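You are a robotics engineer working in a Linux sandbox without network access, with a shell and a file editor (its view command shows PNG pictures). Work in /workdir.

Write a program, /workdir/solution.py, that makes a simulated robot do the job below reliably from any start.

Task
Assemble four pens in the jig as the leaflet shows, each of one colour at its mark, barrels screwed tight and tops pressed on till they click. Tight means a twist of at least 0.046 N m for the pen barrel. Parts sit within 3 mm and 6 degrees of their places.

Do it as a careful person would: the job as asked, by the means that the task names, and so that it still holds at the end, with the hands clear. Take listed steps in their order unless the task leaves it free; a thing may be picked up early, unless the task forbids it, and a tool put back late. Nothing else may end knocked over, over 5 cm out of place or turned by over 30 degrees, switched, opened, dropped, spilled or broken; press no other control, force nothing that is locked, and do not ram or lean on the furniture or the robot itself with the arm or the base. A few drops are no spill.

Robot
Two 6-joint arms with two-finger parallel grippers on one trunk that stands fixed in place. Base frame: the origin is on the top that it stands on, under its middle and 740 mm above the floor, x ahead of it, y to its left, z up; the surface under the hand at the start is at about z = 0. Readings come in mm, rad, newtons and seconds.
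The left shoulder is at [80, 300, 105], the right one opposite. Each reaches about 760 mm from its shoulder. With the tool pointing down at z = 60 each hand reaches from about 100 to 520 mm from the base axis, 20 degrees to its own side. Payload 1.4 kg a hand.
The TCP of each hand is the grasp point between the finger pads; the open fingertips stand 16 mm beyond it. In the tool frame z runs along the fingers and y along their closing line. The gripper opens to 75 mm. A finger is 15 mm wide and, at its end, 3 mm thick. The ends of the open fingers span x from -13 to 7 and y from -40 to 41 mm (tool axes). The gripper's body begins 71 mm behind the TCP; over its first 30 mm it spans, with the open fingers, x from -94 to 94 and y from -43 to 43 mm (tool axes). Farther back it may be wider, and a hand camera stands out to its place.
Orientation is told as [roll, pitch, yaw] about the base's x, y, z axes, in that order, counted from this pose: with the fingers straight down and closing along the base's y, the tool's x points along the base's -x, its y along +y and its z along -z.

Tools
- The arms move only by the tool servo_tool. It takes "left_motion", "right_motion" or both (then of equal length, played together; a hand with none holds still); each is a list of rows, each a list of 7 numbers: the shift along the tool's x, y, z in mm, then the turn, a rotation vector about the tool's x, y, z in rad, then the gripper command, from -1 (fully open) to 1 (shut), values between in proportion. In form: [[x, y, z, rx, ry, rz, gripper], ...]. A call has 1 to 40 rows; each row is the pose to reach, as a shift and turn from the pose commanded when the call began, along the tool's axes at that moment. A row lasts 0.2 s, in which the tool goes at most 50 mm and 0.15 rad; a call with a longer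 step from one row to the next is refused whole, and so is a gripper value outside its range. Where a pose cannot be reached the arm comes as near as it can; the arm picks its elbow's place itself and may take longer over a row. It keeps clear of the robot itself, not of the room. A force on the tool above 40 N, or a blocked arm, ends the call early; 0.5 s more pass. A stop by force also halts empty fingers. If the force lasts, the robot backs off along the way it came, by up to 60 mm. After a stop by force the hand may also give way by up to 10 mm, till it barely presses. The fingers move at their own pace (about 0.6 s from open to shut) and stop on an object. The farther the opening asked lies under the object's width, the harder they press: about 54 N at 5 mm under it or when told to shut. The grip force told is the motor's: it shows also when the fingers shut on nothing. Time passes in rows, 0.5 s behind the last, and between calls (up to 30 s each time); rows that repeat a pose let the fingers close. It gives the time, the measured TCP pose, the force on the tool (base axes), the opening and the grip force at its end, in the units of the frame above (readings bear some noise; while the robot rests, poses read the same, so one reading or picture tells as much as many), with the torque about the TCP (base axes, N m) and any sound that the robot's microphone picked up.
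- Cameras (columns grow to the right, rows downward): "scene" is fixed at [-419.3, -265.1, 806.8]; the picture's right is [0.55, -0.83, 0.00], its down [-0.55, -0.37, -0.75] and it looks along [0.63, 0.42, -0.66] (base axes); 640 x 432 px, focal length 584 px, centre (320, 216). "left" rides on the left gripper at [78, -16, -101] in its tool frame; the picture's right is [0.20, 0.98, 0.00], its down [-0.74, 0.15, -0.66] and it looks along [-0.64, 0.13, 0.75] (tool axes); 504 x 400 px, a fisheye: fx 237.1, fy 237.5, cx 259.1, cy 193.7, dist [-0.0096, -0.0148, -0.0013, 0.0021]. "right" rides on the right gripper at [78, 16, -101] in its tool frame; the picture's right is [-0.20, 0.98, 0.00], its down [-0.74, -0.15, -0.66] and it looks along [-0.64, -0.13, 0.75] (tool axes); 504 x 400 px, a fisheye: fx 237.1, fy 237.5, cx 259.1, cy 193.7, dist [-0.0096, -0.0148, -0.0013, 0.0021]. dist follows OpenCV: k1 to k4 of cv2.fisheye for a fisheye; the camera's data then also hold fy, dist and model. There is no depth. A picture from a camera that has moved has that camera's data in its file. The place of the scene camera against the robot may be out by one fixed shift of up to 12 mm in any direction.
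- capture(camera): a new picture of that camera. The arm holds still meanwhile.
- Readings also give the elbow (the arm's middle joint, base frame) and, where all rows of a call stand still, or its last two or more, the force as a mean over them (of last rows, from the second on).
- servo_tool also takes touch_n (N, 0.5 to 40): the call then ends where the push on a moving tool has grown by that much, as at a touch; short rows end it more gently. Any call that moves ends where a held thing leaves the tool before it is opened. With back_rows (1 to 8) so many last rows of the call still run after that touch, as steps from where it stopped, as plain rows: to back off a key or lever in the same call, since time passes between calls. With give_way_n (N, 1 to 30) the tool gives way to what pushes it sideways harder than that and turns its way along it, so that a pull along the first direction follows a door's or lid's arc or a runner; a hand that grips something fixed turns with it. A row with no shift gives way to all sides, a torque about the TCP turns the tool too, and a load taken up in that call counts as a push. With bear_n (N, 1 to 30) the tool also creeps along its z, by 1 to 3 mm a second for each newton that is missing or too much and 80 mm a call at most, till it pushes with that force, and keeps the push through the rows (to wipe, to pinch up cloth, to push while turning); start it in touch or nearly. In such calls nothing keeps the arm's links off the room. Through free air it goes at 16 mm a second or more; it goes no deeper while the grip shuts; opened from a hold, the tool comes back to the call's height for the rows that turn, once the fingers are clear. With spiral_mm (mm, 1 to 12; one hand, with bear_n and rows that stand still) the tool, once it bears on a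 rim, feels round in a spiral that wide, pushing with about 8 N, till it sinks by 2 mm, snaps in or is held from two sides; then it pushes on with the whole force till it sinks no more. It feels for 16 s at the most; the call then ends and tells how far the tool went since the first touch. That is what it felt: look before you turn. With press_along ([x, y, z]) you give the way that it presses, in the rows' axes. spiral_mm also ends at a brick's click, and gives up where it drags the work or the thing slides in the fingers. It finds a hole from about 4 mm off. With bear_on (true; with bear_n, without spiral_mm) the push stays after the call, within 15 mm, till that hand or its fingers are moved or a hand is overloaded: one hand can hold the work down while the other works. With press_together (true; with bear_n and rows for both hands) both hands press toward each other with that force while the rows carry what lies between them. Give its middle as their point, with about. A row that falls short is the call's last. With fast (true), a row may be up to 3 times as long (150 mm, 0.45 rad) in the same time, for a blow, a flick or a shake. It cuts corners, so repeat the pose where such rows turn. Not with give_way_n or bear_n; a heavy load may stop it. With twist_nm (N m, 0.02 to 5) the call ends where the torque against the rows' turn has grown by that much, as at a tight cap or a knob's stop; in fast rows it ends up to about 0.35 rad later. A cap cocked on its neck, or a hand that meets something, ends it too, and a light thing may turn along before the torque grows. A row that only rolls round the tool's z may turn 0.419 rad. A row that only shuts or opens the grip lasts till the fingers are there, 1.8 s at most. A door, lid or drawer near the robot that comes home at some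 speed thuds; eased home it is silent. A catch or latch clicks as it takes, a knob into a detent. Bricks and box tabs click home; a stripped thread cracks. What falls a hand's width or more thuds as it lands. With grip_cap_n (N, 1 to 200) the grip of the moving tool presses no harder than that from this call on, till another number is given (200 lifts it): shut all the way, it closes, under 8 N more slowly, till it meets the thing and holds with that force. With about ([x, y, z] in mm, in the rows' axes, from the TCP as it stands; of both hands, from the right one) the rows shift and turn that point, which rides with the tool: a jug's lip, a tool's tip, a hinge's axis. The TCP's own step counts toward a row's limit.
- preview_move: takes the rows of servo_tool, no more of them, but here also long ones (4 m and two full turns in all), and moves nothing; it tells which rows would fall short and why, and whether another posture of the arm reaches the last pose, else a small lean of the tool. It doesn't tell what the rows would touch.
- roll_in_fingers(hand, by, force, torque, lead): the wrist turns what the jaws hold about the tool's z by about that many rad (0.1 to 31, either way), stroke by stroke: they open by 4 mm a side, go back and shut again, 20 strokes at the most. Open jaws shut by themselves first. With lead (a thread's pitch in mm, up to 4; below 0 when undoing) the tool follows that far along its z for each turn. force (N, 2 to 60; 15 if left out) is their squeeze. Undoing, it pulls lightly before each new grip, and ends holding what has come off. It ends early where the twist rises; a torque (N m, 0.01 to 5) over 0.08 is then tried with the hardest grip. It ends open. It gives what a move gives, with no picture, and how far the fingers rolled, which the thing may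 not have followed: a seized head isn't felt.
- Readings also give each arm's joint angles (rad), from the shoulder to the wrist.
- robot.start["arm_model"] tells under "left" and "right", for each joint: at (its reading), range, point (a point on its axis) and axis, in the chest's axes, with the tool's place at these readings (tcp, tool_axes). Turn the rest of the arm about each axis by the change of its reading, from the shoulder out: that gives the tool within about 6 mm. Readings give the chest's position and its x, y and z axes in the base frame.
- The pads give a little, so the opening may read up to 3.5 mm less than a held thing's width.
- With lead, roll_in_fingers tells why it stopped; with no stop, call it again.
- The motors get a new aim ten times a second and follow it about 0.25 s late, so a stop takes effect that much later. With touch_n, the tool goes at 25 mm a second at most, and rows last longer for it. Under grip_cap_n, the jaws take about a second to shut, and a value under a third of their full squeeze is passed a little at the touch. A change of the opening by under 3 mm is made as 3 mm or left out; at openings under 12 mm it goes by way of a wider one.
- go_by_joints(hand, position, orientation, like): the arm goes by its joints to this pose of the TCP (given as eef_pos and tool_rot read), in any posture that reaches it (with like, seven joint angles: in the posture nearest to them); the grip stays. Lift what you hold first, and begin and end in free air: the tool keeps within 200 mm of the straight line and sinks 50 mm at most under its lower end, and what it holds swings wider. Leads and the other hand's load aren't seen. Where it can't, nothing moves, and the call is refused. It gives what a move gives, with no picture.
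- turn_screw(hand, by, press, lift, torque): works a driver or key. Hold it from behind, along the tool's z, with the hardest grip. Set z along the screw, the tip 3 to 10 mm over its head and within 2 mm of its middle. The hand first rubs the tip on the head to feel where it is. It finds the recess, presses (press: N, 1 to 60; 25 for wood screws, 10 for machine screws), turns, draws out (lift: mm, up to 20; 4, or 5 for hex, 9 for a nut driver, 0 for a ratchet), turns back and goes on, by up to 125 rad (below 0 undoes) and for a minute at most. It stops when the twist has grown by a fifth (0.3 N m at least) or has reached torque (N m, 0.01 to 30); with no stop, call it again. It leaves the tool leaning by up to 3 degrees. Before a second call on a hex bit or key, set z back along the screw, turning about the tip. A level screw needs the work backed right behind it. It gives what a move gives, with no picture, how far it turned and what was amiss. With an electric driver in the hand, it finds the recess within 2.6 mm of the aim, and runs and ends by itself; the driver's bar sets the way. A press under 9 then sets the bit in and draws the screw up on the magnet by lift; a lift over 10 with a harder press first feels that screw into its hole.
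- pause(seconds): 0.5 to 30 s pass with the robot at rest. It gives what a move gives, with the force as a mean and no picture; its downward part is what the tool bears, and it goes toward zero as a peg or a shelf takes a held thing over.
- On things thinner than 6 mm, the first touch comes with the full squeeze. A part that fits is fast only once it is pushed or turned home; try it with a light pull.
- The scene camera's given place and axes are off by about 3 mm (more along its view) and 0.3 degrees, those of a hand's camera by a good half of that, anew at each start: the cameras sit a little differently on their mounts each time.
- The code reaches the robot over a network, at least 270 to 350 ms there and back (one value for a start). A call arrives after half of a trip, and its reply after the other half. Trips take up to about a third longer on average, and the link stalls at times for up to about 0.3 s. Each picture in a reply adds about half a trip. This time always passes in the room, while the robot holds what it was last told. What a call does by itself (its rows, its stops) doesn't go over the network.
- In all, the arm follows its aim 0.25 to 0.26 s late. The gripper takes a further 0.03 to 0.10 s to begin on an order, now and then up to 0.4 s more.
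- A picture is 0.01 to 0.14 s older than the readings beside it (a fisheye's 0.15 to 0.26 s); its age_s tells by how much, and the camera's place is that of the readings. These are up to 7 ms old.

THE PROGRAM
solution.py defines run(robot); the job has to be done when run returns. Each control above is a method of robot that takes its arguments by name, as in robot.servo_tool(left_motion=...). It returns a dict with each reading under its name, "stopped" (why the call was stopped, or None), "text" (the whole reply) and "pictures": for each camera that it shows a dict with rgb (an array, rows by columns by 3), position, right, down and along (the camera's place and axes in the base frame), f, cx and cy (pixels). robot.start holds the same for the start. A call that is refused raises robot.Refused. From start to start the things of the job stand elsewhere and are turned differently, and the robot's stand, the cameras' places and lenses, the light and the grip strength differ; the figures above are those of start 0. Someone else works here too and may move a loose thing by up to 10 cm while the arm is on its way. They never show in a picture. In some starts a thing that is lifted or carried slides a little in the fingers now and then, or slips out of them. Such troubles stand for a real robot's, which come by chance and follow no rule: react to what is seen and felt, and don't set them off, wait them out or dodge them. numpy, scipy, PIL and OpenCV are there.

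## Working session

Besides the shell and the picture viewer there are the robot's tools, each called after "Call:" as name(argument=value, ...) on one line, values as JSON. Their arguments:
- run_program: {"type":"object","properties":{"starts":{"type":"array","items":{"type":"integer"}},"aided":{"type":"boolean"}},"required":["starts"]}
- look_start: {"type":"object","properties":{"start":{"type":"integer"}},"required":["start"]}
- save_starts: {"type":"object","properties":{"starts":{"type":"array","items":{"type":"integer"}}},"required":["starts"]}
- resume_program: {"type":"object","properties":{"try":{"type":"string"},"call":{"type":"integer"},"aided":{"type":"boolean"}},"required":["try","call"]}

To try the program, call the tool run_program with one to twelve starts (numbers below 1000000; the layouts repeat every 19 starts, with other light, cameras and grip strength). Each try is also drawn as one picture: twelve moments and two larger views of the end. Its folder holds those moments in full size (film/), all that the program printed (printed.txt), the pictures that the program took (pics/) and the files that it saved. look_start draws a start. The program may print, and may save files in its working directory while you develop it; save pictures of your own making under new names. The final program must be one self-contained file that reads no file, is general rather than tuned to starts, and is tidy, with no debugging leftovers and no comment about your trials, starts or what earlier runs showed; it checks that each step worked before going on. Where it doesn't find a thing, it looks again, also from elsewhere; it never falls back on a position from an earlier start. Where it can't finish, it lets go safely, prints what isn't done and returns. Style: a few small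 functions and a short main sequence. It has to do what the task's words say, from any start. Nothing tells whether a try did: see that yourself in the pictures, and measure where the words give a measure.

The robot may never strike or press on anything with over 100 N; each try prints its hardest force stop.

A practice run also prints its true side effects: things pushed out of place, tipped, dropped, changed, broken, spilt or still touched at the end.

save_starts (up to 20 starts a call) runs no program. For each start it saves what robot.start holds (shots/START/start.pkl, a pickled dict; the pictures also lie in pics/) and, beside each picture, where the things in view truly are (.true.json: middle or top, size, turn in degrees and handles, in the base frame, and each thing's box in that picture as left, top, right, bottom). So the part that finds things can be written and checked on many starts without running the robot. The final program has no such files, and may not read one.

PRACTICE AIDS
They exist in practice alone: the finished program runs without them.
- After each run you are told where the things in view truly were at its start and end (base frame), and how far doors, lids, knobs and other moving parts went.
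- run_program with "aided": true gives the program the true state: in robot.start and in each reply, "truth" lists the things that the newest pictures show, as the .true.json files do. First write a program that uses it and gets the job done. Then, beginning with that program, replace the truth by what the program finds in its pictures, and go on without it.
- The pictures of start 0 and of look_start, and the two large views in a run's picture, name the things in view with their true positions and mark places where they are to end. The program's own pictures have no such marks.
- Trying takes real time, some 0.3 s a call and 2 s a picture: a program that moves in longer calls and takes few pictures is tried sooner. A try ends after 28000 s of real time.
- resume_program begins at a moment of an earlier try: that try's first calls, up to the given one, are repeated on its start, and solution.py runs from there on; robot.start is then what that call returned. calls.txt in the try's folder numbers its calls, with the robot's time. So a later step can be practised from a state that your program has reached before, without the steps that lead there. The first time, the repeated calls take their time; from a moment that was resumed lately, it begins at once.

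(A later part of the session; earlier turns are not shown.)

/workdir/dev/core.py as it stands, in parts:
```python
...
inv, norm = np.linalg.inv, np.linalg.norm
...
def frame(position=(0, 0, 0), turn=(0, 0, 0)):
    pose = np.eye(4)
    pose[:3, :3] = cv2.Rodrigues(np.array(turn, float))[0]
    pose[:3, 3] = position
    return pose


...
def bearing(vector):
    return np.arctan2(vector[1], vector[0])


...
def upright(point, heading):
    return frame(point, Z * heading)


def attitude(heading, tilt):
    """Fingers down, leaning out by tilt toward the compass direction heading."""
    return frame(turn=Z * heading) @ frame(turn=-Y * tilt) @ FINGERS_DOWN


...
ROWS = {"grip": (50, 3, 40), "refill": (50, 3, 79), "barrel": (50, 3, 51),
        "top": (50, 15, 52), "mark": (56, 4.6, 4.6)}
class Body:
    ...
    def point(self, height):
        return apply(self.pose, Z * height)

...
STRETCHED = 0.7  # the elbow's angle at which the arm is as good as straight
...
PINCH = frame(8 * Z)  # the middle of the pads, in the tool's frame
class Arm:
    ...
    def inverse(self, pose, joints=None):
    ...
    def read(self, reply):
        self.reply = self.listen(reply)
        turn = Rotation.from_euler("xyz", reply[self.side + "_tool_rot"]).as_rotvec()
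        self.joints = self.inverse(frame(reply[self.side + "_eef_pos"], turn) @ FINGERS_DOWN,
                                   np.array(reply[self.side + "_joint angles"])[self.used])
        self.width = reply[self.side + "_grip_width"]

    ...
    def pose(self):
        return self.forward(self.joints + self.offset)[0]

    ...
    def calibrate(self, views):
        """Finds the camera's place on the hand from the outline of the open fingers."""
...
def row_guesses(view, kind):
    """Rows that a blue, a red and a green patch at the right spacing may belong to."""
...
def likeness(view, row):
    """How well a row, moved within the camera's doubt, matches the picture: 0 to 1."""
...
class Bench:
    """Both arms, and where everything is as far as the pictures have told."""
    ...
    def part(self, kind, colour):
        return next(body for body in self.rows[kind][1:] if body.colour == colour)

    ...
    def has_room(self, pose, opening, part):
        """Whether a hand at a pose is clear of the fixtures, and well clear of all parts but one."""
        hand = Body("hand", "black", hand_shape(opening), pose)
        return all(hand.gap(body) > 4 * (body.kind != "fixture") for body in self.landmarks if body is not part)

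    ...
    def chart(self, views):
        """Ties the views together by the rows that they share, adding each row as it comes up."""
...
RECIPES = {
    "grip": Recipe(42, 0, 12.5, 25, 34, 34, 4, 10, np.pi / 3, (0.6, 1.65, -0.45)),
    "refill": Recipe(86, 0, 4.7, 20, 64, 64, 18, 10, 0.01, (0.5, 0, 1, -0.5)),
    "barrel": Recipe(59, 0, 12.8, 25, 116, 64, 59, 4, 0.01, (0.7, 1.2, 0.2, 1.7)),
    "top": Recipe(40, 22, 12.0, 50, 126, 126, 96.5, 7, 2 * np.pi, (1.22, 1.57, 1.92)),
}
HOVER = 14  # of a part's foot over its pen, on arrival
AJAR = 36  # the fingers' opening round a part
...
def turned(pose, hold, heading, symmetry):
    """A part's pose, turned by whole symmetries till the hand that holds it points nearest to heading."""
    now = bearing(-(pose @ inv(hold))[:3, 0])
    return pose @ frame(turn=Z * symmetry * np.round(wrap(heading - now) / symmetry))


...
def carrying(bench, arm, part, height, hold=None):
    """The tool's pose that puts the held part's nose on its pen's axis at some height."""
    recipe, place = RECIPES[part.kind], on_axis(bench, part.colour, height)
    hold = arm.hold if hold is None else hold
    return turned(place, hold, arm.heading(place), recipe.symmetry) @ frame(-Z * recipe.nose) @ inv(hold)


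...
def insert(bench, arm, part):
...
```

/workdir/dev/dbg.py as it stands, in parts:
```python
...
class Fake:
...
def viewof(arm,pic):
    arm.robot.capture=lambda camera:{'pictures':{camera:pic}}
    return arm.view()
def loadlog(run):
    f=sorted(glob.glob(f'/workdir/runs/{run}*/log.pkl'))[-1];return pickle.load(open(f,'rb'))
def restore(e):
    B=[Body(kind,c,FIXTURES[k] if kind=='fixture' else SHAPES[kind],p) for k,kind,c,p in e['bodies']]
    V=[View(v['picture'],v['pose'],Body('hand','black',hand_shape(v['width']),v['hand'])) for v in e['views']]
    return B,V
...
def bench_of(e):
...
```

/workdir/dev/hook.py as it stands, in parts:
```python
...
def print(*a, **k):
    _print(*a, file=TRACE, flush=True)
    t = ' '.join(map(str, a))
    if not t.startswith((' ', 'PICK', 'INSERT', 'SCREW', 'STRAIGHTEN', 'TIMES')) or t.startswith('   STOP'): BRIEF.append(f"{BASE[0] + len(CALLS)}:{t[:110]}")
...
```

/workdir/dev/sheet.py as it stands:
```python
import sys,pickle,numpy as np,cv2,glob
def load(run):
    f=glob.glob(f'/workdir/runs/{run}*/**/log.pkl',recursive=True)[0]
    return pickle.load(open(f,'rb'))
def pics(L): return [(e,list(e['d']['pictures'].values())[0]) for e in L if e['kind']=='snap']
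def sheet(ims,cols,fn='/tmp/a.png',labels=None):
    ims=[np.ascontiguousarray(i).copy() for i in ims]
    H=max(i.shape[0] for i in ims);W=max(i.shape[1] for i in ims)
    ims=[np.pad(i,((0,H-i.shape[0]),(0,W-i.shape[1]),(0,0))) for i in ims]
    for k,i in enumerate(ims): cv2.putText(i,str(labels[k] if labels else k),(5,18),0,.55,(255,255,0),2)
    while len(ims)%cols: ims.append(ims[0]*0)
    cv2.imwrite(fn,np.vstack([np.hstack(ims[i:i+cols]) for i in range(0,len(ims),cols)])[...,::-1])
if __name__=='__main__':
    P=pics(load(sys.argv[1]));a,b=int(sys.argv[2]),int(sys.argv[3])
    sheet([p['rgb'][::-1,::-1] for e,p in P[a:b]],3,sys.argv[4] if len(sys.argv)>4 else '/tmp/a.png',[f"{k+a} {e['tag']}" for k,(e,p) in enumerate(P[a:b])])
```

View /tmp/a.png

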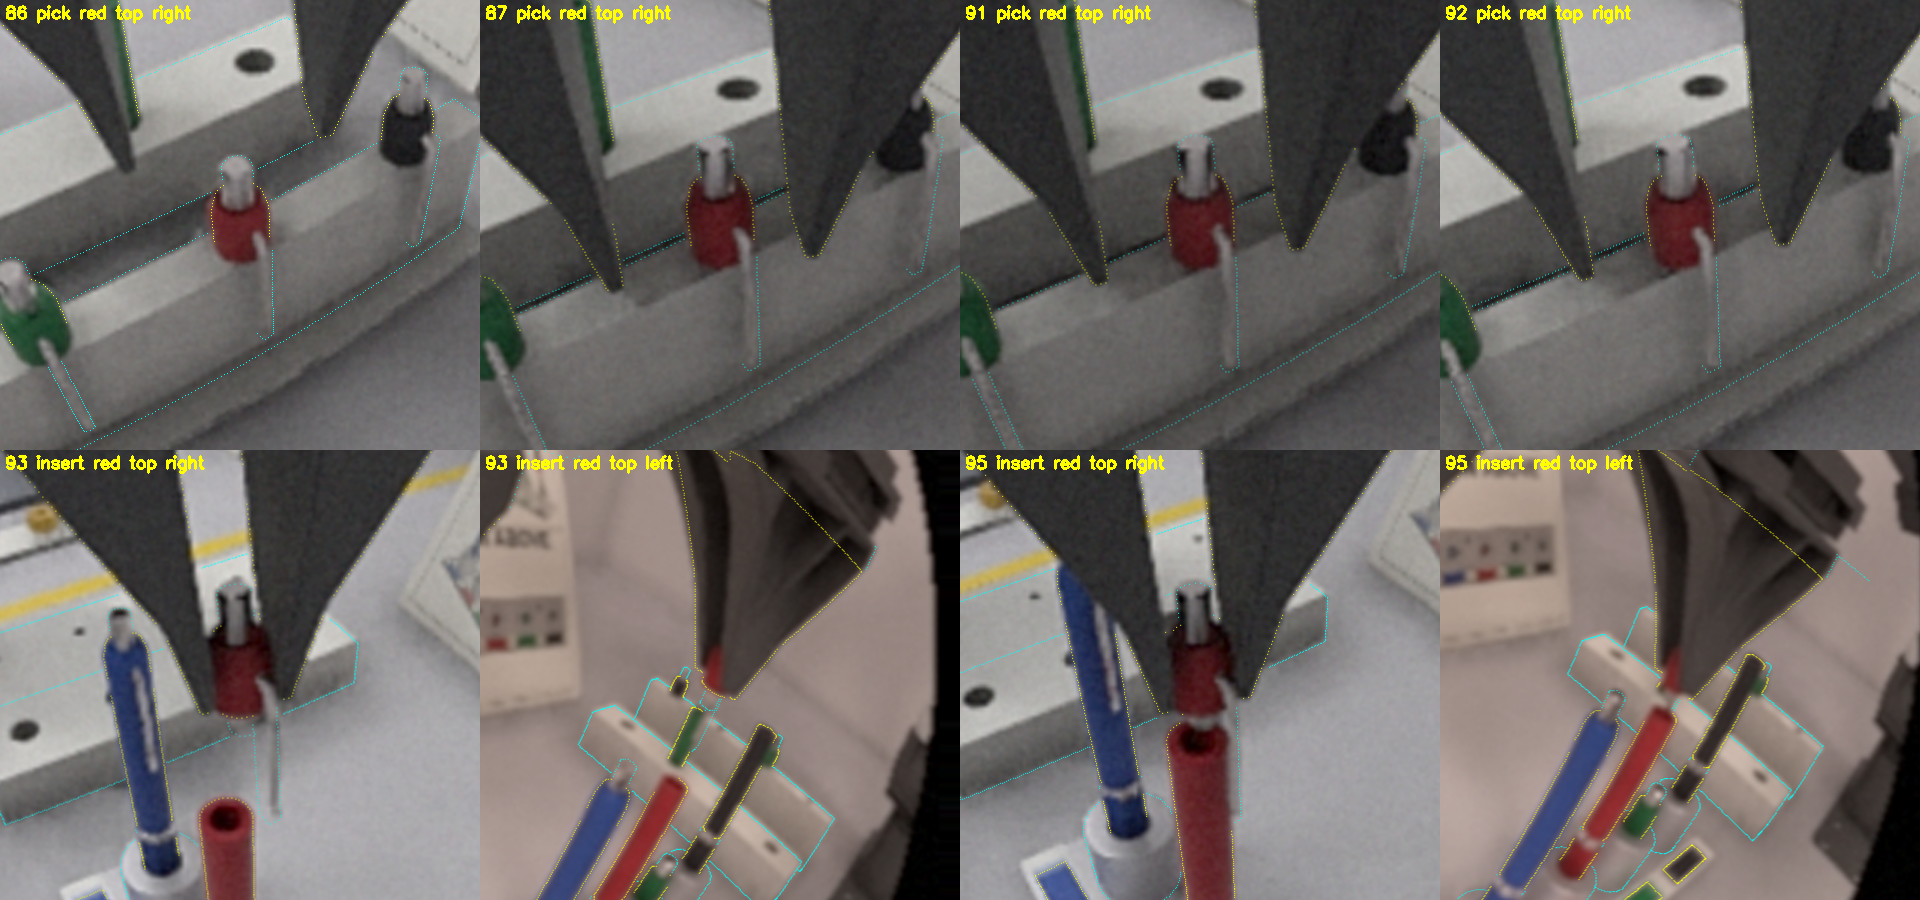

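```bash
cd /workdir/dev && cat > /tmp/reach.py <<'E'
import sys;sys.path.insert(0,'/workdir/dev')
from dbg import *
L=loadlog('017_start29')['log'];b=bench_of(L[28]);part=b.part('refill','green');print(part.point(0))
def terms(arm,pose):
    joints=arm.inverse(pose)-arm.offset;camera=(pose@arm.mount)[:3,3]
    foot=norm(camera-(*arm.pivots[0,:2],min(camera[2],arm.pivots[1,2])))-85
    t=np.r_[joints-arm.limits[0],arm.limits[1]-joints,joints[2]-STRETCHED,foot/150];return t.min(),t.argmin()
print(b.arms[0].limits,b.arms[0].pivots[:2])
def table(arm,part,heads,tilts):
    rc=RECIPES[part.kind];start=upright(part.point(0),bearing(part.pose[:,0]))
    for inward in heads:
        heading=-arm.outward*inward;s=f'{inward:5.2f}: '
        for tilt in tilts:
            hold=PINCH@inv(attitude(heading*(part.kind=='top'),tilt))@frame(-Z*rc.pinch)
            grasp=turned(start,hold,heading,rc.symmetry)@inv(hold)
            end=carrying(b,arm,part,rc.summit+rc.nose+HOVER,hold)
            m=[terms(arm,p) for p in (grasp,frame(35*Z)@grasp,end)];k=np.argmin([x[0] for x in m])
            s+=f"{m[k][0]:5.2f}({k},{m[k][1]:2d}){'' if b.has_room(grasp,AJAR,part) else 'X':1s} "
        print(s)
T=(-0.2,-0.1,0,0.1,0.2,0.3,0.5,0.7);print(T)
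table(b.arms[0],part,(-1.5,-1,-0.5,0,0.5,1,1.5,2),T)
table(b.arms[1],part,(0.5,1,1.5),T)
b=bench_of(L[76]);part=b.part('top','blue');print(part.point(0))
table(b.arms[1],part,(1.22,1.57,1.92,-1.57),T)
E
python3 /tmp/reach.py; grep -n "^4[0-9]\b\|^44[4-9]" ../runs/017_start29/calls.txt | cut -c1-200 | tail -8
```

```text
[164.48 263.61   2.98]
[[-2.58 -1.54  0.03 -1.54  0.03 -2.06]
 [ 3.02  2.06  3.05  1.54  3.11  2.06]] [[ 60.1 300.3  64.1]
 [ 80.1 300.1 105. ]]
(-0.2, -0.1, 0, 0.1, 0.2, 0.3, 0.5, 0.7)
-1.50: -0.43(2, 9)  -0.27(2, 9)  -0.13(2, 9)  -0.08(1, 9)  -0.11(1, 9)  -0.15(1, 9)  -0.25(1, 9)  -0.39(0,11)  
-1.00: -0.43(2, 9)  -0.27(2, 9)  -0.13(2, 9)  -0.01(1, 9)  -0.02(1, 9)  -0.04(1, 9)  -0.14(1, 9)  -0.27(1, 9)  
-0.50: -0.43(2, 9)  -0.27(2, 9)  -0.13(2, 9)   0.01(2, 9)   0.06(1, 9)   0.06(1, 9)   0.02(1, 9)  -0.13(1, 9)  
 0.00: -0.43(2, 9)  -0.27(2, 9)  -0.13(2, 9)   0.01(2, 9)   0.05(0,13)  -0.01(0,13)  -0.11(0,13)  -0.17(0,13)  
 0.50: -0.43(2, 9)  -0.27(2, 9)  -0.13(2, 9)   0.01(2, 9)  -0.05(0,13)  -0.12(0,13)  -0.27(0,13)  -0.38(0,13)  
 1.00: -0.43(2, 9)  -0.27(2, 9)  -0.13(2, 9)   0.01(2, 9)   0.06(0,13)   0.01(0,13)  -0.06(0,13)  -0.09(0,13)  
 1.50: -0.43(2, 9)  -0.27(2, 9)  -0.13(2, 9)   0.01(1, 9)   0.01(1, 9)  -0.00(1, 9)  -0.09(1, 9)  -0.23(1, 9)  
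 2.00: -0.43(2, 9)  -0.27(2, 9)  -0.13(2, 9)  -0.06(1, 9)  -0.08(1, 9)  -0.12(1, 9)  -0.22(1, 9)  -0.36(1, 5)  
 0.50:  -inf(0, 6)   -inf(0, 6)   -inf(0, 6)   -inf(0, 6)   -inf(0, 6)   -inf(0, 6)   -inf(0, 6)   -inf(0, 6)  
 1.00:  -inf(0, 6)   -inf(0, 6)   -inf(0, 6)   -inf(0, 6)   -inf(0, 6)   -inf(0, 6)   -inf(0, 6)   0.08(1,12)  
 1.50:  -inf(0, 6)   -inf(0, 6)   -inf(0, 6)   -inf(0, 6)   -inf(0, 6)   -inf(0, 6)   -inf(0, 6)   0.20(1,12)  
[ 164.24 -231.68   15.  ]
 1.22:  -inf(2, 6)   -inf(2, 6)   -inf(2, 6)   -inf(2, 6)  -0.24(2,12)  -0.12(0,13)  -0.15(0,13)  -0.13(0,13)  
 1.57:  -inf(2, 6)   -inf(2, 6)   -inf(2, 6)   -inf(2, 6)  -0.25(2,12)   0.05(2, 9)   0.12(0,13)   0.06(1, 9)  
 1.92:  -inf(2, 6)   -inf(2, 6)   -inf(2, 6)   -inf(2, 6)  -0.29(2,12)  -0.02(2, 9)   0.06(1, 9)  -0.05(1, 9)  
-1.57: -0.71(2,11)  -0.72(2,11)  -0.74(2,11)  -0.75(2,11)   -inf(2, 6)   -inf(2, 6)   -inf(2, 6)   -inf(2, 6)  
48:48 161.2 s servo_tool
49:49 166.8 s servo_tool
444:444 1312.3 s servo_tool
445:445 1314.5 s servo_tool
446:446 1314.8 s capture
447:447 1316.7 s servo_tool
448:448 1317.0 s capture
449:449 1317.5 s capture
```

```bash
cd /workdir/dev && cat > /tmp/sv.py <<'E'
import sys;sys.path.insert(0,'/workdir/dev')
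from dbg import *
import json
run=sys.argv[1]
C=pickle.load(open(f'/workdir/runs/{run}/log.pkl','rb'))['calls']
ims=[];lab=[]
for f in sorted(glob.glob(f'/workdir/runs/{run}/pics/0*_*t.png'))[2:10]:
    ims.append(cv2.imread(f)[::-1,::-1,::-1]);lab.append(f.split('/')[-1])
sheet(ims,4,'/tmp/a.png',lab)
E
python3 /tmp/sv.py 017_start22; cat ../runs/017_start22/pics/004_left.json | head -c 600; ls /workdir/shots/3; ls /workdir/dev
```

```text
{"position": [107.7, 88.9, 243.2], "right": [-0.1927, 0.9805, -0.0366], "down": [0.603, 0.1479, 0.784], "along": [0.7742, 0.129, -0.6198], "f": 237.1, "cx": 259.1, "cy": 193.7, "fy": 237.5, "dist": [-0.0096, -0.0148, -0.0013, 0.0021], "model": "fisheye", "age_s": 0.183}pics
start.pkl
a1.py
a2.py
a3.py
a4.py
a5.py
a6.py
base.py
build.py
core.py
dbg.py
dry.py
e1.py
e2.py
e3.py
e4.py
e5.py
e6.py
e7.py
e8.py
ed.py
exp_barrel.py
hook.py
kin.py
m1.py
m2.pkl
m2.py
p1.py
p2.py
p3.py
p4.py
sheet.py
src
src_015
t1.py
t10.py
t11.py
t12.py
t13.py
t14.py
t15.py
t16.py
t17.py
t18.py
t19.py
t2.py
t3.py
t4.py
t5.py
t6.py
t7.py
t8.py
t9.py
vis.py
z.py
```

View /tmp/a.png

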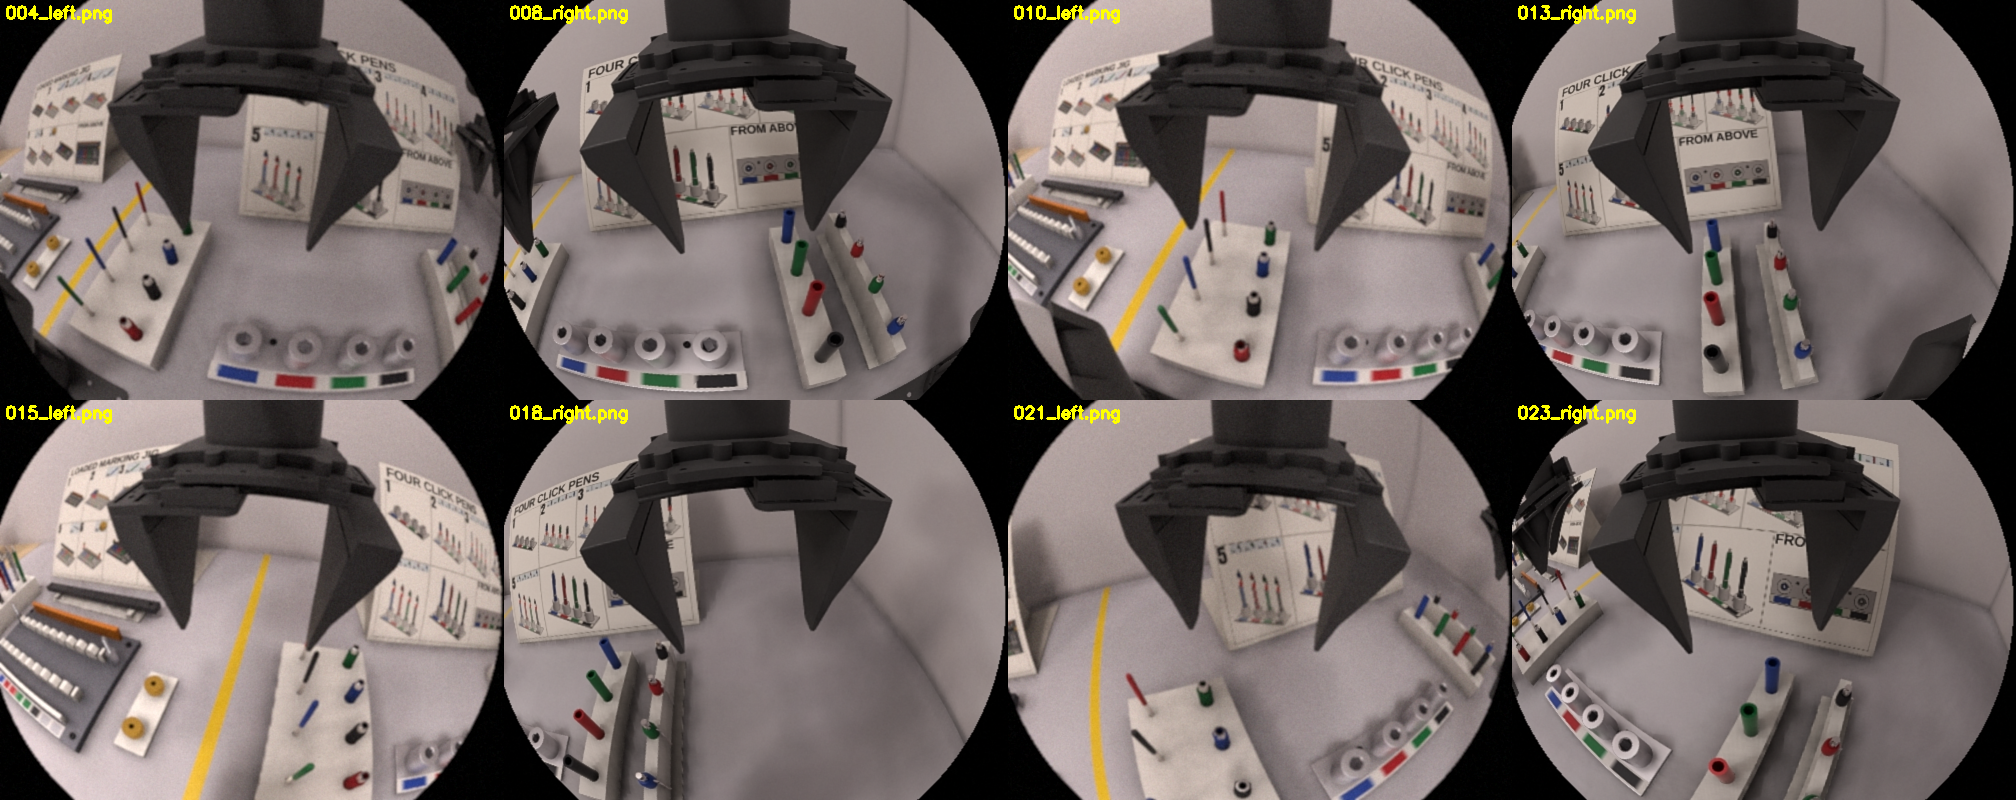

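Call:
save_starts(starts=[22,29])

```text
shots/22: start.pkl, pics/000_scene.true.json, pics/000_right.true.json, pics/000_left.true.json
shots/29: start.pkl, pics/000_scene.true.json, pics/000_right.true.json, pics/000_left.true.json
```

```bash
cd /workdir/dev && cat > replay.py <<'E'
from dbg import *
import json
def survey_views(run,n=None):
    """Views of a run's survey, rebuilt from its pictures and readings."""
    d=f'/workdir/runs/{run}';s=int(run.split('start')[1])
    f=f'/workdir/shots/{s}/start.pkl'
    start=pickle.load(open(f if glob.glob(f) else '/workdir/shots/0/start.pkl','rb'))
    C=pickle.load(open(d+'/log.pkl','rb'))['calls']
    if not glob.glob(f):
        for side in('left','right'):
            p=json.load(open(f'{d}/pics/000_{side}.json'));p['rgb']=cv2.imread(f'{d}/pics/000_{side}.png')[...,::-1].copy()
    b=Bench(Fake(start));views=[]
    for k,(name,kw,rep) in enumerate(C):
        if name=='servo_tool':
            side=[x for x in('left','right') if x+'_motion' in kw][0];b.arms[side=='right'].read(rep)
        elif name=='capture':
            side=kw['camera'];p=json.load(open(f'{d}/pics/{k+1:03d}_{side}.json'));p['rgb']=cv2.imread(f'{d}/pics/{k+1:03d}_{side}.png')[...,::-1].copy()
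            arm=b.arms[side=='right'];v=viewof(arm,p);views.append(v);arm.calibrate([w for w in views if w.arm is arm])
            if len(views)==n: break
    return b,views
E
cat > /tmp/sv2.py <<'E'
import sys;sys.path.insert(0,'/workdir/dev')
from replay import *
import core
b,views=survey_views(sys.argv[1],6)
for k,v in enumerate(views):
    for kind in ROWS:
        for row in row_guesses(v,kind):
            if norm((row[0].pose - v.pose)[:2, 3]) < 300:
                sc=likeness(v,row)
                if sc>0.1: print(k,v.arm.side,kind,row[0].pose[:2,3],round(sc,2),[x.colour for x in row[1:]])
print(b.chart(views),{k:r[0].pose[:2,3] for k,r in b.rows.items()})
E
python3 /tmp/sv2.py 017_start22
```

```text
Traceback (most recent call last):
  File "/tmp/sv2.py", line 4, in <module>
    b,views=survey_views(sys.argv[1],6)
            ~~~~~~~~~~~~^^^^^^^^^^^^^^^
  File "/workdir/dev/replay.py", line 17, in survey_views
    side=kw['camera'];p=json.load(open(f'{d}/pics/{k+1:03d}_{side}.json'));p['rgb']=cv2.imread(f'{d}/pics/{k+1:03d}_{side}.png')[...,::-1].copy()
                                  ~~~~^^^^^^^^^^^^^^^^^^^^^^^^^^^^^^^^^^^
FileNotFoundError: [Errno 2] No such file or directory: '/workdir/runs/017_start22/pics/003_left.json'
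```

```bash
cd /workdir/dev && head -12 ../runs/017_start22/calls.txt; python3 - <<'E'
import re
s=open('/workdir/dev/replay.py').read()
s=s.replace("b=Bench(Fake(start));views=[]","b=Bench(Fake(start));views=[];P=sorted(glob.glob(d+'/pics/*t.png'))[2:]")
s=s.replace("p=json.load(open(f'{d}/pics/{k+1:03d}_{side}.json'));p['rgb']=cv2.imread(f'{d}/pics/{k+1:03d}_{side}.png')[...,::-1].copy()","fn=P.pop(0);assert side in fn;p=json.load(open(fn[:-3]+'json'));p['rgb']=cv2.imread(fn)[...,::-1].copy()")
open('/workdir/dev/replay.py','w').write(s)
E
python3 /tmp/sv2.py 017_start22
```

```text
1 1.5 s servo_tool
2 7.0 s servo_tool
3 7.3 s capture
4 9.2 s servo_tool
5 14.6 s servo_tool
6 14.9 s capture
7 17.9 s servo_tool
8 18.2 s capture
9 21.4 s servo_tool
10 21.6 s capture
11 26.2 s servo_tool
12 26.4 s capture
0 left grip [229.45 196.88] 0.36 ['red', 'black', 'blue', 'green']
0 left barrel [150.32  35.89] 0.19 ['black', 'green', 'red', 'blue']
0 left barrel [221.12 188.66] 0.17 ['red', 'black', 'blue', 'green']
0 left top [223.47 191.36] 0.31 ['red', 'black', 'blue', 'green']
0 left mark [150.46  11.83] 0.65 ['blue', 'red', 'green', 'black']
1 right grip [157.02   9.38] 0.29 ['black', 'green', 'red', 'blue']
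1 right grip [ 219.67 -233.76] 0.26 ['blue', 'green', 'red', 'black']
1 right grip [ 234.5  -168.84] 0.22 ['black', 'red', 'green', 'blue']
1 right barrel [ 218.   -230.51] 0.1 ['blue', 'green', 'red', 'black']
1 right barrel [ 222.51 -160.21] 0.65 ['black', 'red', 'green', 'blue']
1 right top [ 216.19 -229.06] 0.69 ['blue', 'green', 'red', 'black']
1 right top [ 228.92 -165.24] 0.26 ['black', 'red', 'green', 'blue']
1 right mark [158.96  27.15] 0.75 ['blue', 'red', 'green', 'black']
1 right mark [ 249.01 -260.53] 0.14 ['blue', 'green', 'red', 'black']
2 left grip [229.1  198.25] 0.43 ['red', 'black', 'blue', 'green']
2 left refill [233.23 259.89] 0.3 ['green', 'blue', 'black', 'red']
2 left barrel [218.92 197.27] 0.21 ['red', 'black', 'blue', 'green']
2 left top [226.21 198.84] 0.3 ['red', 'black', 'blue', 'green']
3 right grip [ 227.92 -232.98] 0.22 ['blue', 'green', 'red', 'black']
3 right grip [ 244.12 -159.26] 0.38 ['black', 'red', 'green', 'blue']
3 right refill [ 212.69 -166.93] 0.11 ['black', 'red', 'green', 'blue']
3 right barrel [ 226.79 -231.43] 0.12 ['blue', 'green', 'red', 'black']
3 right barrel [ 230.07 -160.92] 0.74 ['black', 'red', 'green', 'blue']
3 right top [ 222.92 -230.38] 0.62 ['blue', 'green', 'red', 'black']
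3 right top [ 237.85 -160.62] 0.38 ['black', 'red', 'green', 'blue']
4 left grip [235.7  203.28] 0.37 ['red', 'black', 'blue', 'green']
4 left barrel [224.87 212.24] 0.19 ['red', 'black', 'blue', 'green']
4 left top [228.65 208.26] 0.28 ['red', 'black', 'blue', 'green']
5 right grip [ 238.37 -225.91] 0.16 ['blue', 'green', 'red', 'black']
5 right grip [ 253.23 -141.39] 0.36 ['black', 'red', 'green', 'blue']
5 right barrel [ 235.41 -227.41] 0.1 ['blue', 'green', 'red', 'black']
5 right barrel [ 240.71 -155.91] 0.81 ['black', 'red', 'green', 'blue']
5 right top [ 234.3  -228.01] 0.59 ['blue', 'green', 'red', 'black']
5 right top [ 248.81 -147.2 ] 0.28 ['black', 'red', 'green', 'blue']
False {'mark': array([150.47,  18.27]), 'grip': array([230.24, 203.2 ]), 'top': array([ 228.02, -232.11]), 'barrel': array([ 228.43, -162.06])}
```

```bash
cd /workdir/dev && ls ../runs | tr '\n' ' '; cat > /tmp/sv3.py <<'E'
import sys;sys.path.insert(0,'/workdir/dev')
from dbg import *
import core
SH={0:(0,0),1:(0,0),7:(0,0),9:(0,0),11:(0,0),14:(0,0),18:(0,0),3:(-50,0),10:(-50,0),6:(50,100),12:(50,0),13:(0,50)}
NOM={'mark':(201,20),'grip':(280,205),'refill':(280,265),'barrel':(280,-160),'top':(280,-230)}
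for d in sys.argv[1:]:
    s=int(d.split('start')[1]);sh=np.array(SH.get(s%19,(50,-50)))
    try: e=pickle.load(open(d+'/log.pkl','rb'))['log'][0]
    except Exception as x: continue
    B,V=restore(e);right={k:[] for k in NOM};wrong={k:[0] for k in NOM};stray=[0]
    for v in V[:6]:
        for kind in ROWS:
            for row in row_guesses(v,kind):
                if norm((row[0].pose-v.pose)[:2,3])<300:
                    sc=likeness(v,row);p=row[0].pose[:2,3]-sh
                    near=min(NOM,key=lambda k:norm((p-NOM[k])/((3,1) if k!='mark' else (1,3))))
                    dist=norm((p-NOM[near])/((3,1) if near!='mark' else (1,3)))
                    if dist>33: stray.append(sc)
                    elif near==kind: right[kind].append(sc)
                    else: wrong[near].append(sc)
    print(d[-12:],' '.join(f"{k} {max(right[k],default=0):.2f}/{max(wrong[k]):.2f}" for k in NOM),f'stray {max(stray):.2f}',flush=True)
E
python3 /tmp/sv3.py ../runs/017_* > /tmp/o1 & python3 /tmp/sv3.py ../runs/015_* ../runs/016_* > /tmp/o2; wait; cat /tmp/o1 /tmp/o2
```

```text
002_start17 003_start0 004_start0 005_start0 005_start1 006_start0 007_start0 008_start0 009_start0 010_start0 011_start0 012_start0 013_start1 013_start2 013_start3 013_start6 014_start0 015_start1 015_start10 015_start12 015_start13 015_start2 015_start3 015_start4 015_start5 015_start6 015_start7 016_start0 016_start1 016_start12 016_start2 016_start4 016_start6 017_start13 017_start19 017_start21 017_start22 017_start25 017_start27 017_start28 017_start29 017_start31 017_start33 /017_start13 mark 0.75/0.00 grip 0.44/0.38 refill 0.53/0.00 barrel 0.81/0.43 top 0.55/0.26 stray 0.00
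/017_start19 mark 0.83/0.00 grip 0.62/0.39 refill 0.65/0.00 barrel 0.74/0.47 top 0.64/0.21 stray 0.00
/017_start21 mark 0.81/0.00 grip 0.52/0.38 refill 0.37/0.12 barrel 0.76/0.47 top 0.68/0.31 stray 0.00
/017_start25 mark 0.82/0.00 grip 0.44/0.42 refill 0.65/0.00 barrel 0.00/0.00 top 0.52/0.24 stray 0.00
/017_start27 mark 0.76/0.00 grip 0.39/0.43 refill 0.00/0.00 barrel 0.68/0.49 top 0.60/0.25 stray 0.00
/017_start28 mark 0.72/0.00 grip 0.45/0.38 refill 0.54/0.00 barrel 0.72/0.47 top 0.60/0.23 stray 0.00
/017_start29 mark 0.73/0.51 grip 0.47/0.33 refill 0.49/0.00 barrel 0.74/0.40 top 0.70/0.26 stray 0.12
/017_start31 mark 0.68/0.00 grip 0.48/0.37 refill 0.31/0.00 barrel 0.70/0.43 top 0.51/0.20 stray 0.00
/017_start33 mark 0.76/0.00 grip 0.43/0.41 refill 0.27/0.00 barrel 0.74/0.48 top 0.66/0.23 stray 0.00
s/015_start1 mark 0.78/0.00 grip 0.56/0.41 refill 0.48/0.00 barrel 0.75/0.45 top 0.55/0.20 stray 0.00
/015_start10 mark 0.76/0.13 grip 0.44/0.33 refill 0.36/0.00 barrel 0.76/0.41 top 0.66/0.24 stray 0.00
/015_start12 mark 0.85/0.00 grip 0.61/0.39 refill 0.60/0.00 barrel 0.66/0.34 top 0.50/0.21 stray 0.00
/015_start13 mark 0.74/0.00 grip 0.44/0.36 refill 0.65/0.13 barrel 0.82/0.41 top 0.53/0.25 stray 0.00
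s/015_start2 mark 0.78/0.00 grip 0.53/0.40 refill 0.46/0.12 barrel 0.60/0.47 top 0.56/0.26 stray 0.00
s/015_start3 mark 0.80/0.26 grip 0.51/0.32 refill 0.40/0.00 barrel 0.75/0.37 top 0.67/0.25 stray 0.00
s/015_start4 mark 0.80/0.00 grip 0.53/0.41 refill 0.57/0.00 barrel 0.65/0.46 top 0.59/0.26 stray 0.00
s/015_start5 mark 0.81/0.00 grip 0.52/0.47 refill 0.55/0.00 barrel 0.70/0.48 top 0.60/0.28 stray 0.00
s/015_start6 mark 0.78/0.00 grip 0.40/0.44 refill 0.54/0.00 barrel 0.00/0.00 top 0.50/0.22 stray 0.00
s/015_start7 mark 0.79/0.00 grip 0.50/0.39 refill 0.51/0.00 barrel 0.80/0.47 top 0.69/0.26 stray 0.00
s/016_start0 mark 0.80/0.00 grip 0.51/0.37 refill 0.46/0.00 barrel 0.78/0.48 top 0.72/0.24 stray 0.00
s/016_start1 mark 0.78/0.00 grip 0.51/0.40 refill 0.56/0.00 barrel 0.75/0.45 top 0.52/0.20 stray 0.00
/016_start12 mark 0.85/0.00 grip 0.62/0.44 refill 0.46/0.00 barrel 0.67/0.45 top 0.48/0.21 stray 0.00
s/016_start2 mark 0.80/0.00 grip 0.55/0.45 refill 0.46/0.13 barrel 0.60/0.46 top 0.53/0.26 stray 0.00
s/016_start4 mark 0.77/0.00 grip 0.54/0.37 refill 0.60/0.00 barrel 0.60/0.45 top 0.58/0.26 stray 0.00
s/016_start6 mark 0.78/0.00 grip 0.43/0.48 refill 0.45/0.00 barrel 0.00/0.00 top 0.55/0.28 stray 0.00
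```

```bash
cd /workdir/runs && grep -B12 -A3 "blue grip: the left" 017_start28/trace.txt | cut -c1-230; grep -B18 -A1 "red barrel: the hand does not come to rest at" 017_start28/trace.txt | cut -c1-200; grep -B10 -A12 "green refill: it is not" 017_start33/trace.txt | cut -c1-230; grep -A25 "INSERT red top" 017_start28/trace.txt | grep look | head -5 | cut -c1-230
```

```text
  plan [('left', 5, -59), ('left', 5, -119), ('left', 5, 0), ('right', 33, 60)]
  look 17 call 94 sup 27/545 miss [ 4.29 -1.69 38.32] foot 3.0 lean [-0. -0.] off [-42.  11.  -9.  57. -20.  45.] sock  TRUE ([305.0, 205.0, 33.0], -90.0, 0, [3.0, 63.0])
    settle [-0.48 -0.22 -1.15] [-1.52  1.66  2.88 -2.81 -4.53  0.79]
  look 18 call 96 sup 27/478 miss [ 0.68  0.36 -1.75] foot 3.0 lean [0. 0.] off [-41.  14. -11.  56. -22.  44.] sock  TRUE ([305.0, 205.0, 33.0], -90.0, 0, [3.0, 63.0])
    grip (0, 25) 12.1 21.9
INSERT blue grip call 98 robot 271.1 real 513
  look 19 call 105 sup 30/976 miss [-5.01  4.22 11.32] lean [ 0.02 -0.02] hold [ 0.56 -0.02 -2.8 ] [-0.1 -0. ] pen [0. 0.] foot 45.3 TRUE ([226.0, 108.0, 74.0], -91.0, 1, [44.0, 104.0])
    settle [-0.46 -0.19  0.53] [ 1.85 -1.85 -0.31  1.08  0.31  1.25]
  look 20 call 108 sup 33/1002 miss [0.38 0.5  5.34] lean [-0.   -0.01] hold [ 0.49 -0.03 -2.17] [-0.11 -0.01] pen [0. 0.] foot 39.3 TRUE ([230.0, 104.0, 69.0], -90.0, 0, [39.0, 99.0])
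  lower 24 left 2.2 off [1.   0.15] F [-0.8, 1.5, 0.1] w 12.1
  lower 18 left 0.9 off [0.32 1.14] F [0.8, -1.2, 0.1] w 12.1
   TEXT 111 ['left hand out of reach, approached as far as the arm can: row 1 (row 1: the arm would meet the other arm; short by 4.0 mm and 0.017 rad)']
blue grip: the left arm did not get through: out of reach
  truth scene [('pen grip', [230.0, 105.0, 49.0], -91.0, 0), ('pen grip', [230.0, 48.0, 34.0], -30.0, 3), ('pen grip', [230.0, -8.0, 34.0], -89.0, 2), ('pen grip', [230.0, -64.0, 34.0], -90.0, 1)]
  truth left [('pen grip', [230.0, 105.0, 49.0], -91.0, 0), ('pen grip', [230.0, 48.0, 34.0], -30.0, 3), ('pen grip', [230.0, -8.0, 34.0], -89.0, 2), ('pen grip', [230.0, -64.0, 34.0], -90.0, 1)]
  truth right [('pen grip', [230.0, 105.0, 49.0], -91.0, 0), ('pen grip', [230.0, 48.0, 34.0], -30.0, 3), ('pen grip', [230.0, -8.0, 34.0], -89.0, 2), ('pen grip', [230.0, -64.0, 34.0], -90.0, 1)]
    settle [10.8   7.12  8.62] [ -1.08 -11.76  -8.26 -46.23 -14.13   1.66]
    grip (36,) 35.8 0.1
PICK red barrel call 388 robot 1011.9 real 1379
  plan [('right', 17, 40), ('right', 17, 68), ('right', 17, 11), ('left', 21, -39), ('right', 17, 97), ('left', 21, -68), ('left', 28, -11), ('left', 21, -97)]
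  look 82 call 392 sup 65/741 miss [-4.68 -0.45 32.48] foot 3.0 lean [-0. -0.] off [-22. -10.  18.   1. -51.  -2.] sock  TRUE ([255.0, -160.0, 38.0], -90.0, 0, [3.0, 73.0])
    settle [-10.61  -5.89  -3.48] [ 1.55  2.66  7.48 39.96 -5.23  5.84]
  look 83 call 394 sup 64/699 miss [-12.53  -2.44   0.27] foot 3.0 lean [0. 0.] off [-21.  -6.  11.   7. -50.  -6.] sock  TRUE ([255.0, -160.0, 38.0], -90.0, 0, [3.0, 73.0])
    settle [-7.28 -3.47 -1.72] [ 1.71  1.25  2.71 29.15 -6.12  1.47]
  look 84 call 396 sup 63/690 miss [-8.18 -1.4   0.04] foot 3.0 lean [ 0. -0.] off [-24.  -3.  10.   8. -50.  -7.] sock  TRUE ([255.0, -160.0, 38.0], -90.0, 0, [3.0, 73.0])
    settle [-5.89 -3.53 -2.17] [ 0.46  1.46  4.74 22.18 -2.88  0.58]
  look 85 call 398 sup 65/694 miss [-7.55 -2.09 -0.08] foot 3.0 lean [ 0. -0.] off [-21.  -4.  10.   9. -51.  -5.] sock  TRUE ([255.0, -160.0, 38.0], -90.0, 0, [3.0, 73.0])
    settle [-3.34 -2.52 -1.87] [-2.08  2.3   3.84 12.26 -2.76 -1.05]
  look 86 call 400 sup 62/693 miss [-4.39 -0.31 -0.65] foot 3.0 lean [ 0. -0.] off [-21.  -3.   9.   9. -51.  -6.] sock  TRUE ([255.0, -160.0, 38.0], -90.0, 0, [3.0, 73.0])
    settle [-3.65 -1.04 -1.01] [ 4.13  2.53  0.34 13.81 -0.99  4.02]
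  look 87 call 402 sup 59/691 miss [-3.99 -0.8  -0.16] foot 3.0 lean [ 0. -0.] off [-24.  -4.  10.   7. -51.  -5.] sock  TRUE ([255.0, -160.0, 38.0], -90.0, 0, [3.0, 73.0])
    settle [-2.9  -1.56 -0.83] [ 0.43  0.86  1.19 11.88 -2.06  0.14]
  look 88 call 404 sup 60/688 miss [-3.38 -0.64  0.05] foot 3.0 lean [ 0. -0.] off [-24.  -3.  10.   8. -50.  -5.] sock  TRUE ([255.0, -160.0, 38.0], -90.0, 0, [3.0, 73.0])
    settle [-2.1  -1.57 -1.09] [-0.15  0.99  2.43  7.69  0.58  2.29]
red barrel: the hand does not come to rest at it
  truth scene [('pen barrel', [368.0, -160.0, 92.0], -106.0, 11), ('pen barrel', [255.0, -160.0, 38.0], -90.0, 0), ('pen barrel', [205.0, -160.0, 38.0], -90.0, 0)]
  lower 14 left 2.5 off [-0.55  1.02] F [-2.7, 5.0, -2.5] w 4.6
    grip (36,) 35.7 0.0
  look 27 call 157 sup 129/1138 miss [12.86  1.13 28.88] foot 18.0 lean [-0.01  0.05] off [  3.   0.  -5.  -8.  41. -15.] sock [-0.66  1.64] TRUE ([229.0, -62.0, 67.0], -126.0, 2, [18.0, 116.0])
  match [0.69 0.65 0.6  0.56 0.52 0.48 0.45 0.41 0.37 0.34 0.31 0.27]
PICK green refill call 157 robot None real 826
  plan [('left', 10, 0), ('left', 10, -57), ('left', 10, 28)]
  look 28 call 161 sup 67/426 miss [ 3.94  3.4  36.69] foot 3.1 lean [-0.02 -0.02] off [  5.  -6. -11.  -4.  37. -15.] sock  TRUE ([204.0, 264.0, 52.0], -90.0, 1, [3.0, 101.0])
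    settle [ 1.04 -1.42  0.63] [ -2.97  -4.91   0.22  -5.51 -10.67  -3.27]
  look 29 call 163 sup 64/347 miss [1.21 1.33 0.27] foot 3.1 lean [-0.02 -0.02] off [  4.  -6. -11.  -3.  38. -14.] sock  TRUE ([204.0, 264.0, 52.0], -90.0, 1, [3.0, 101.0])
    grip (0, 20) 7.5 0.1
green refill: it is not in the fingers
  truth scene [('ink refill', [254.0, 264.0, 52.0], -90.0, 1), ('ink refill', [354.0, 264.0, 52.0], -90.0, 1), ('ink refill', [204.0, 265.0, 52.0], -90.0, 1), ('ink refill', [229.0, -62.0, 67.0], -126.0, 2)]
  truth left [('ink refill', [254.0, 264.0, 52.0], -90.0, 1), ('ink refill', [354.0, 264.0, 52.0], -90.0, 1), ('ink refill', [204.0, 265.0, 52.0], -90.0, 1), ('ink refill', [229.0, -62.0, 67.0], -126.0, 2)]
  truth right [('ink refill', [254.0, 264.0, 52.0], -90.0, 1), ('ink refill', [354.0, 264.0, 52.0], -90.0, 1), ('ink refill', [204.0, 265.0, 52.0], -90.0, 1), ('ink refill', [229.0, -62.0, 67.0], -126.0, 2)]
PICK green refill call 167 robot None real 845
  plan [('left', 10, 0), ('left', 10, -57), ('left', 10, 28)]
  look 31 call 171 sup 66/445 miss [ 4.96  0.88 34.92] foot 3.1 lean [-0.02  0.  ] off [  3.  -6. -10.  -7.  39. -13.] sock  TRUE ([204.0, 265.0, 52.0], -90.0, 1, [3.0, 101.0])
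    settle [ 0.28 -0.01 -0.85] [ 0.1  -1.82  4.36 -5.68  0.97  2.73]
  look 32 call 173 sup 61/350 miss [ 0.22  0.15 -1.12] foot 3.1 lean [-0.02 -0.  ] off [  4.  -4. -10.  -8.  36. -15.] sock  TRUE ([204.0, 265.0, 52.0], -90.0, 1, [3.0, 101.0])
    grip (0, 20) 4.6 22.4
INSERT green refill call 175 robot 533.0 real 864
  look 33 call 182 sup 59/1375 miss [-1.39 -1.34 13.17] lean [0.01 0.  ] hold [-0.04 -0.1  -0.  ] [-0.17 -0.01] pen [-0.48  1.27] foot 77.1 TRUE ([229.0, -8.0, 127.0], -93.0, 1, [78.0, 176.0])
    settle [ 0.06  0.04 -1.03] [-0.14  1.94  1.59 -0.79 -0.03 -0.65]
  look 143 call 713 sup 15/745 miss [-3.26 -2.09 28.41] lean [0.01 0.04] hold [ 0.57  0.05 -1.13] [-0.26  0.01] pen [-2.53 -1.19] foot 132.4 TRUE ([225.0, 43.0, 160.0], -89.0, 1, [133.0, 187.0])
  look 144 call 718 sup 11/741 miss [ 2.17 -2.84  6.45] lean [-0.01 -0.  ] hold [ 0.74  0.01 -1.42] [-0.26  0.01] pen [-3.14  0.13] foot 110.4 TRUE ([230.0, 44.0, 138.0], -90.0, 1, [111.0, 165.0])
  look 145 call 722 sup 0/680 miss [  0.06  -2.31 -17.89] lean [ 0. -0.] hold [ 7.04 -0.15 21.86] [-0.26  0.01] pen [-3.87  2.03] foot 86.0 TRUE ([227.0, 47.0, 137.0], -89.0, 1, [110.0, 165.0])
  look 146 call 725 sup 2/635 miss [ -2.63  -4.65 -14.56] lean [0.01 0.05] hold [14.59 -0.79 39.77] [-0.31  0.02] pen [-3.49  2.45] foot 89.4 TRUE ([226.0, 48.0, 160.0], -90.0, 1, [133.0, 187.0])
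  look 147 call 728 sup 1/628 miss [ -0.71  -1.49 -17.17] lean [0.01 0.03] hold [23.38 -1.39 59.25] [-0.34  0.02] pen [-2.97  1.67] foot 86.8 TRUE ([228.0, 51.0, 180.0], -90.0, 4, [152.0, 207.0])
```

```bash
cd /workdir/runs && cat 017_*/trace.txt | awk '/^INSERT/{k=$3; n[k]++} /WOBBLE/{w[k]++} END{for(k in n) print k,n[k],w[k]}'; for k in "grip 0" "refill 14" "top 114.5" "grip 24" "refill 54" "barrel 106" "top 119"; do set -- $k; echo -n "$k: "; cat 017_*/trace.txt | awk -v K=$1 -v H=$2 '/^INSERT/{k=$3} k==K && $1=="lower" && $2==H {print $4}' | sort -n | tr '\n' ' '; echo; done; echo widths; cat 017_*/trace.txt | awk '/^PICK/{k=$3} /^(INSERT|SCREW|STRAI)/{k=""} k!="" && /grip \(0/{print k,$4,$5}' | sort | awk '{a[$1]=a[$1]" "$2} END{for(k in a) print k,a[k]}'
```

```text
barrel 52 78
refill 35 
top 35 1
grip 37 
grip 0: 3.4 3.5 3.7 3.7 3.7 4.0 4.0 4.0 4.1 4.1 4.2 4.4 4.4 4.4 4.4 4.4 4.4 4.6 4.8 4.9 5.1 5.3 5.4 5.4 5.5 5.6 5.6 5.8 6.0 6.1 6.4 6.4 6.8 7.4 15.8 16.1 
refill 14: 2.1 2.1 2.2 2.3 2.4 2.5 2.5 2.6 2.6 2.7 2.8 2.8 2.8 2.9 2.9 2.9 3.0 3.0 3.0 3.0 3.0 3.0 3.0 3.1 3.2 3.3 3.3 3.3 3.4 3.4 3.5 3.5 3.6 3.6 3.7 
top 114.5: -4.7 -3.2 -1.7 3.9 4.0 4.1 4.1 4.1 4.2 4.2 4.2 4.3 4.3 4.3 4.3 4.4 4.4 4.4 4.4 4.4 4.4 4.5 4.5 4.5 4.7 4.7 4.8 4.9 5.1 5.2 
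grip 24: -4.5 -4.5 -4.2 -4.2 -3.7 -3.2 -2.8 -2.6 -2.5 -2.4 -2.3 -2.2 -2.0 -1.9 -1.7 -1.7 -1.7 -1.7 -1.5 -1.5 -1.2 -1.0 -0.6 -0.5 -0.5 -0.4 -0.4 -0.3 -0.1 -0.0 0.4 0.4 0.7 0.9 1.2 1.5 2.2 
refill 54: -6.4 -4.9 -4.8 -4.5 -3.8 -3.7 -3.6 -3.2 -3.2 -3.1 -2.9 -2.8 -2.7 -2.6 -2.0 -2.0 -1.8 -1.7 -1.6 -1.6 -1.5 -1.4 -1.3 -1.3 -1.1 -1.1 -0.9 -0.6 -0.6 -0.5 -0.4 -0.1 0.1 0.4 0.6 
barrel 106: -6.3 -5.6 -5.1 -4.7 -4.2 -4.1 -3.9 -3.9 -3.9 -3.8 -3.7 -3.7 -3.3 -3.3 -3.2 -3.1 -2.5 -2.3 -1.8 -1.8 -1.7 -1.7 -1.5 -1.5 -1.4 -1.4 -1.3 -1.3 -1.2 -1.1 -1.0 -0.9 -0.8 -0.6 -0.3 -0.1 0.4 0.5 0.9 1.0 
top 119: -4.7 -2.7 -0.3 -0.1 -0.0 -0.0 0.0 0.0 0.1 0.1 0.1 0.2 0.2 0.3 0.3 0.3 0.3 0.3 0.4 0.4 0.5 0.5 0.5 0.6 0.7 0.7 0.8 0.9 0.9 2.7 3.2 
widths
barrel  12.6 12.6 12.6 12.7 12.7 12.7 12.7 12.7 12.7 12.7 12.7 12.7 12.7 12.7 12.8 12.8 12.8 12.8 12.8 12.8 12.8 12.8 12.8 12.9 12.9 12.9 12.9 12.9 12.9 12.9 12.9 12.9 12.9 12.9 13.0
refill  4.5 4.5 4.5 4.5 4.6 4.6 4.6 4.6 4.6 4.6 4.6 4.7 4.7 4.7 4.7 4.7 4.7 4.7 4.7 4.7 4.7 4.7 4.7 4.7 4.8 4.8 4.8 4.8 4.8 4.8 4.8 4.8 4.8 4.8 4.9 7.5
top  11.7 11.9 11.9 11.9 11.9 11.9 11.9 11.9 11.9 11.9 11.9 11.9 11.9 11.9 11.9 11.9 11.9 11.9 12.0 12.0 12.0 12.0 12.0 12.0 12.0 12.0 12.1 12.1 12.1
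grip  12.1 12.1 12.2 12.2 12.2 12.2 12.2 12.2 12.2 12.2 12.2 12.2 12.2 12.2 12.2 12.2 12.2 12.2 12.2 12.2 12.2 12.2 12.2 12.2 12.2 12.2 12.2 12.2 12.3 12.3 12.5 12.9 13.0 13.3 13.6 13.7
```

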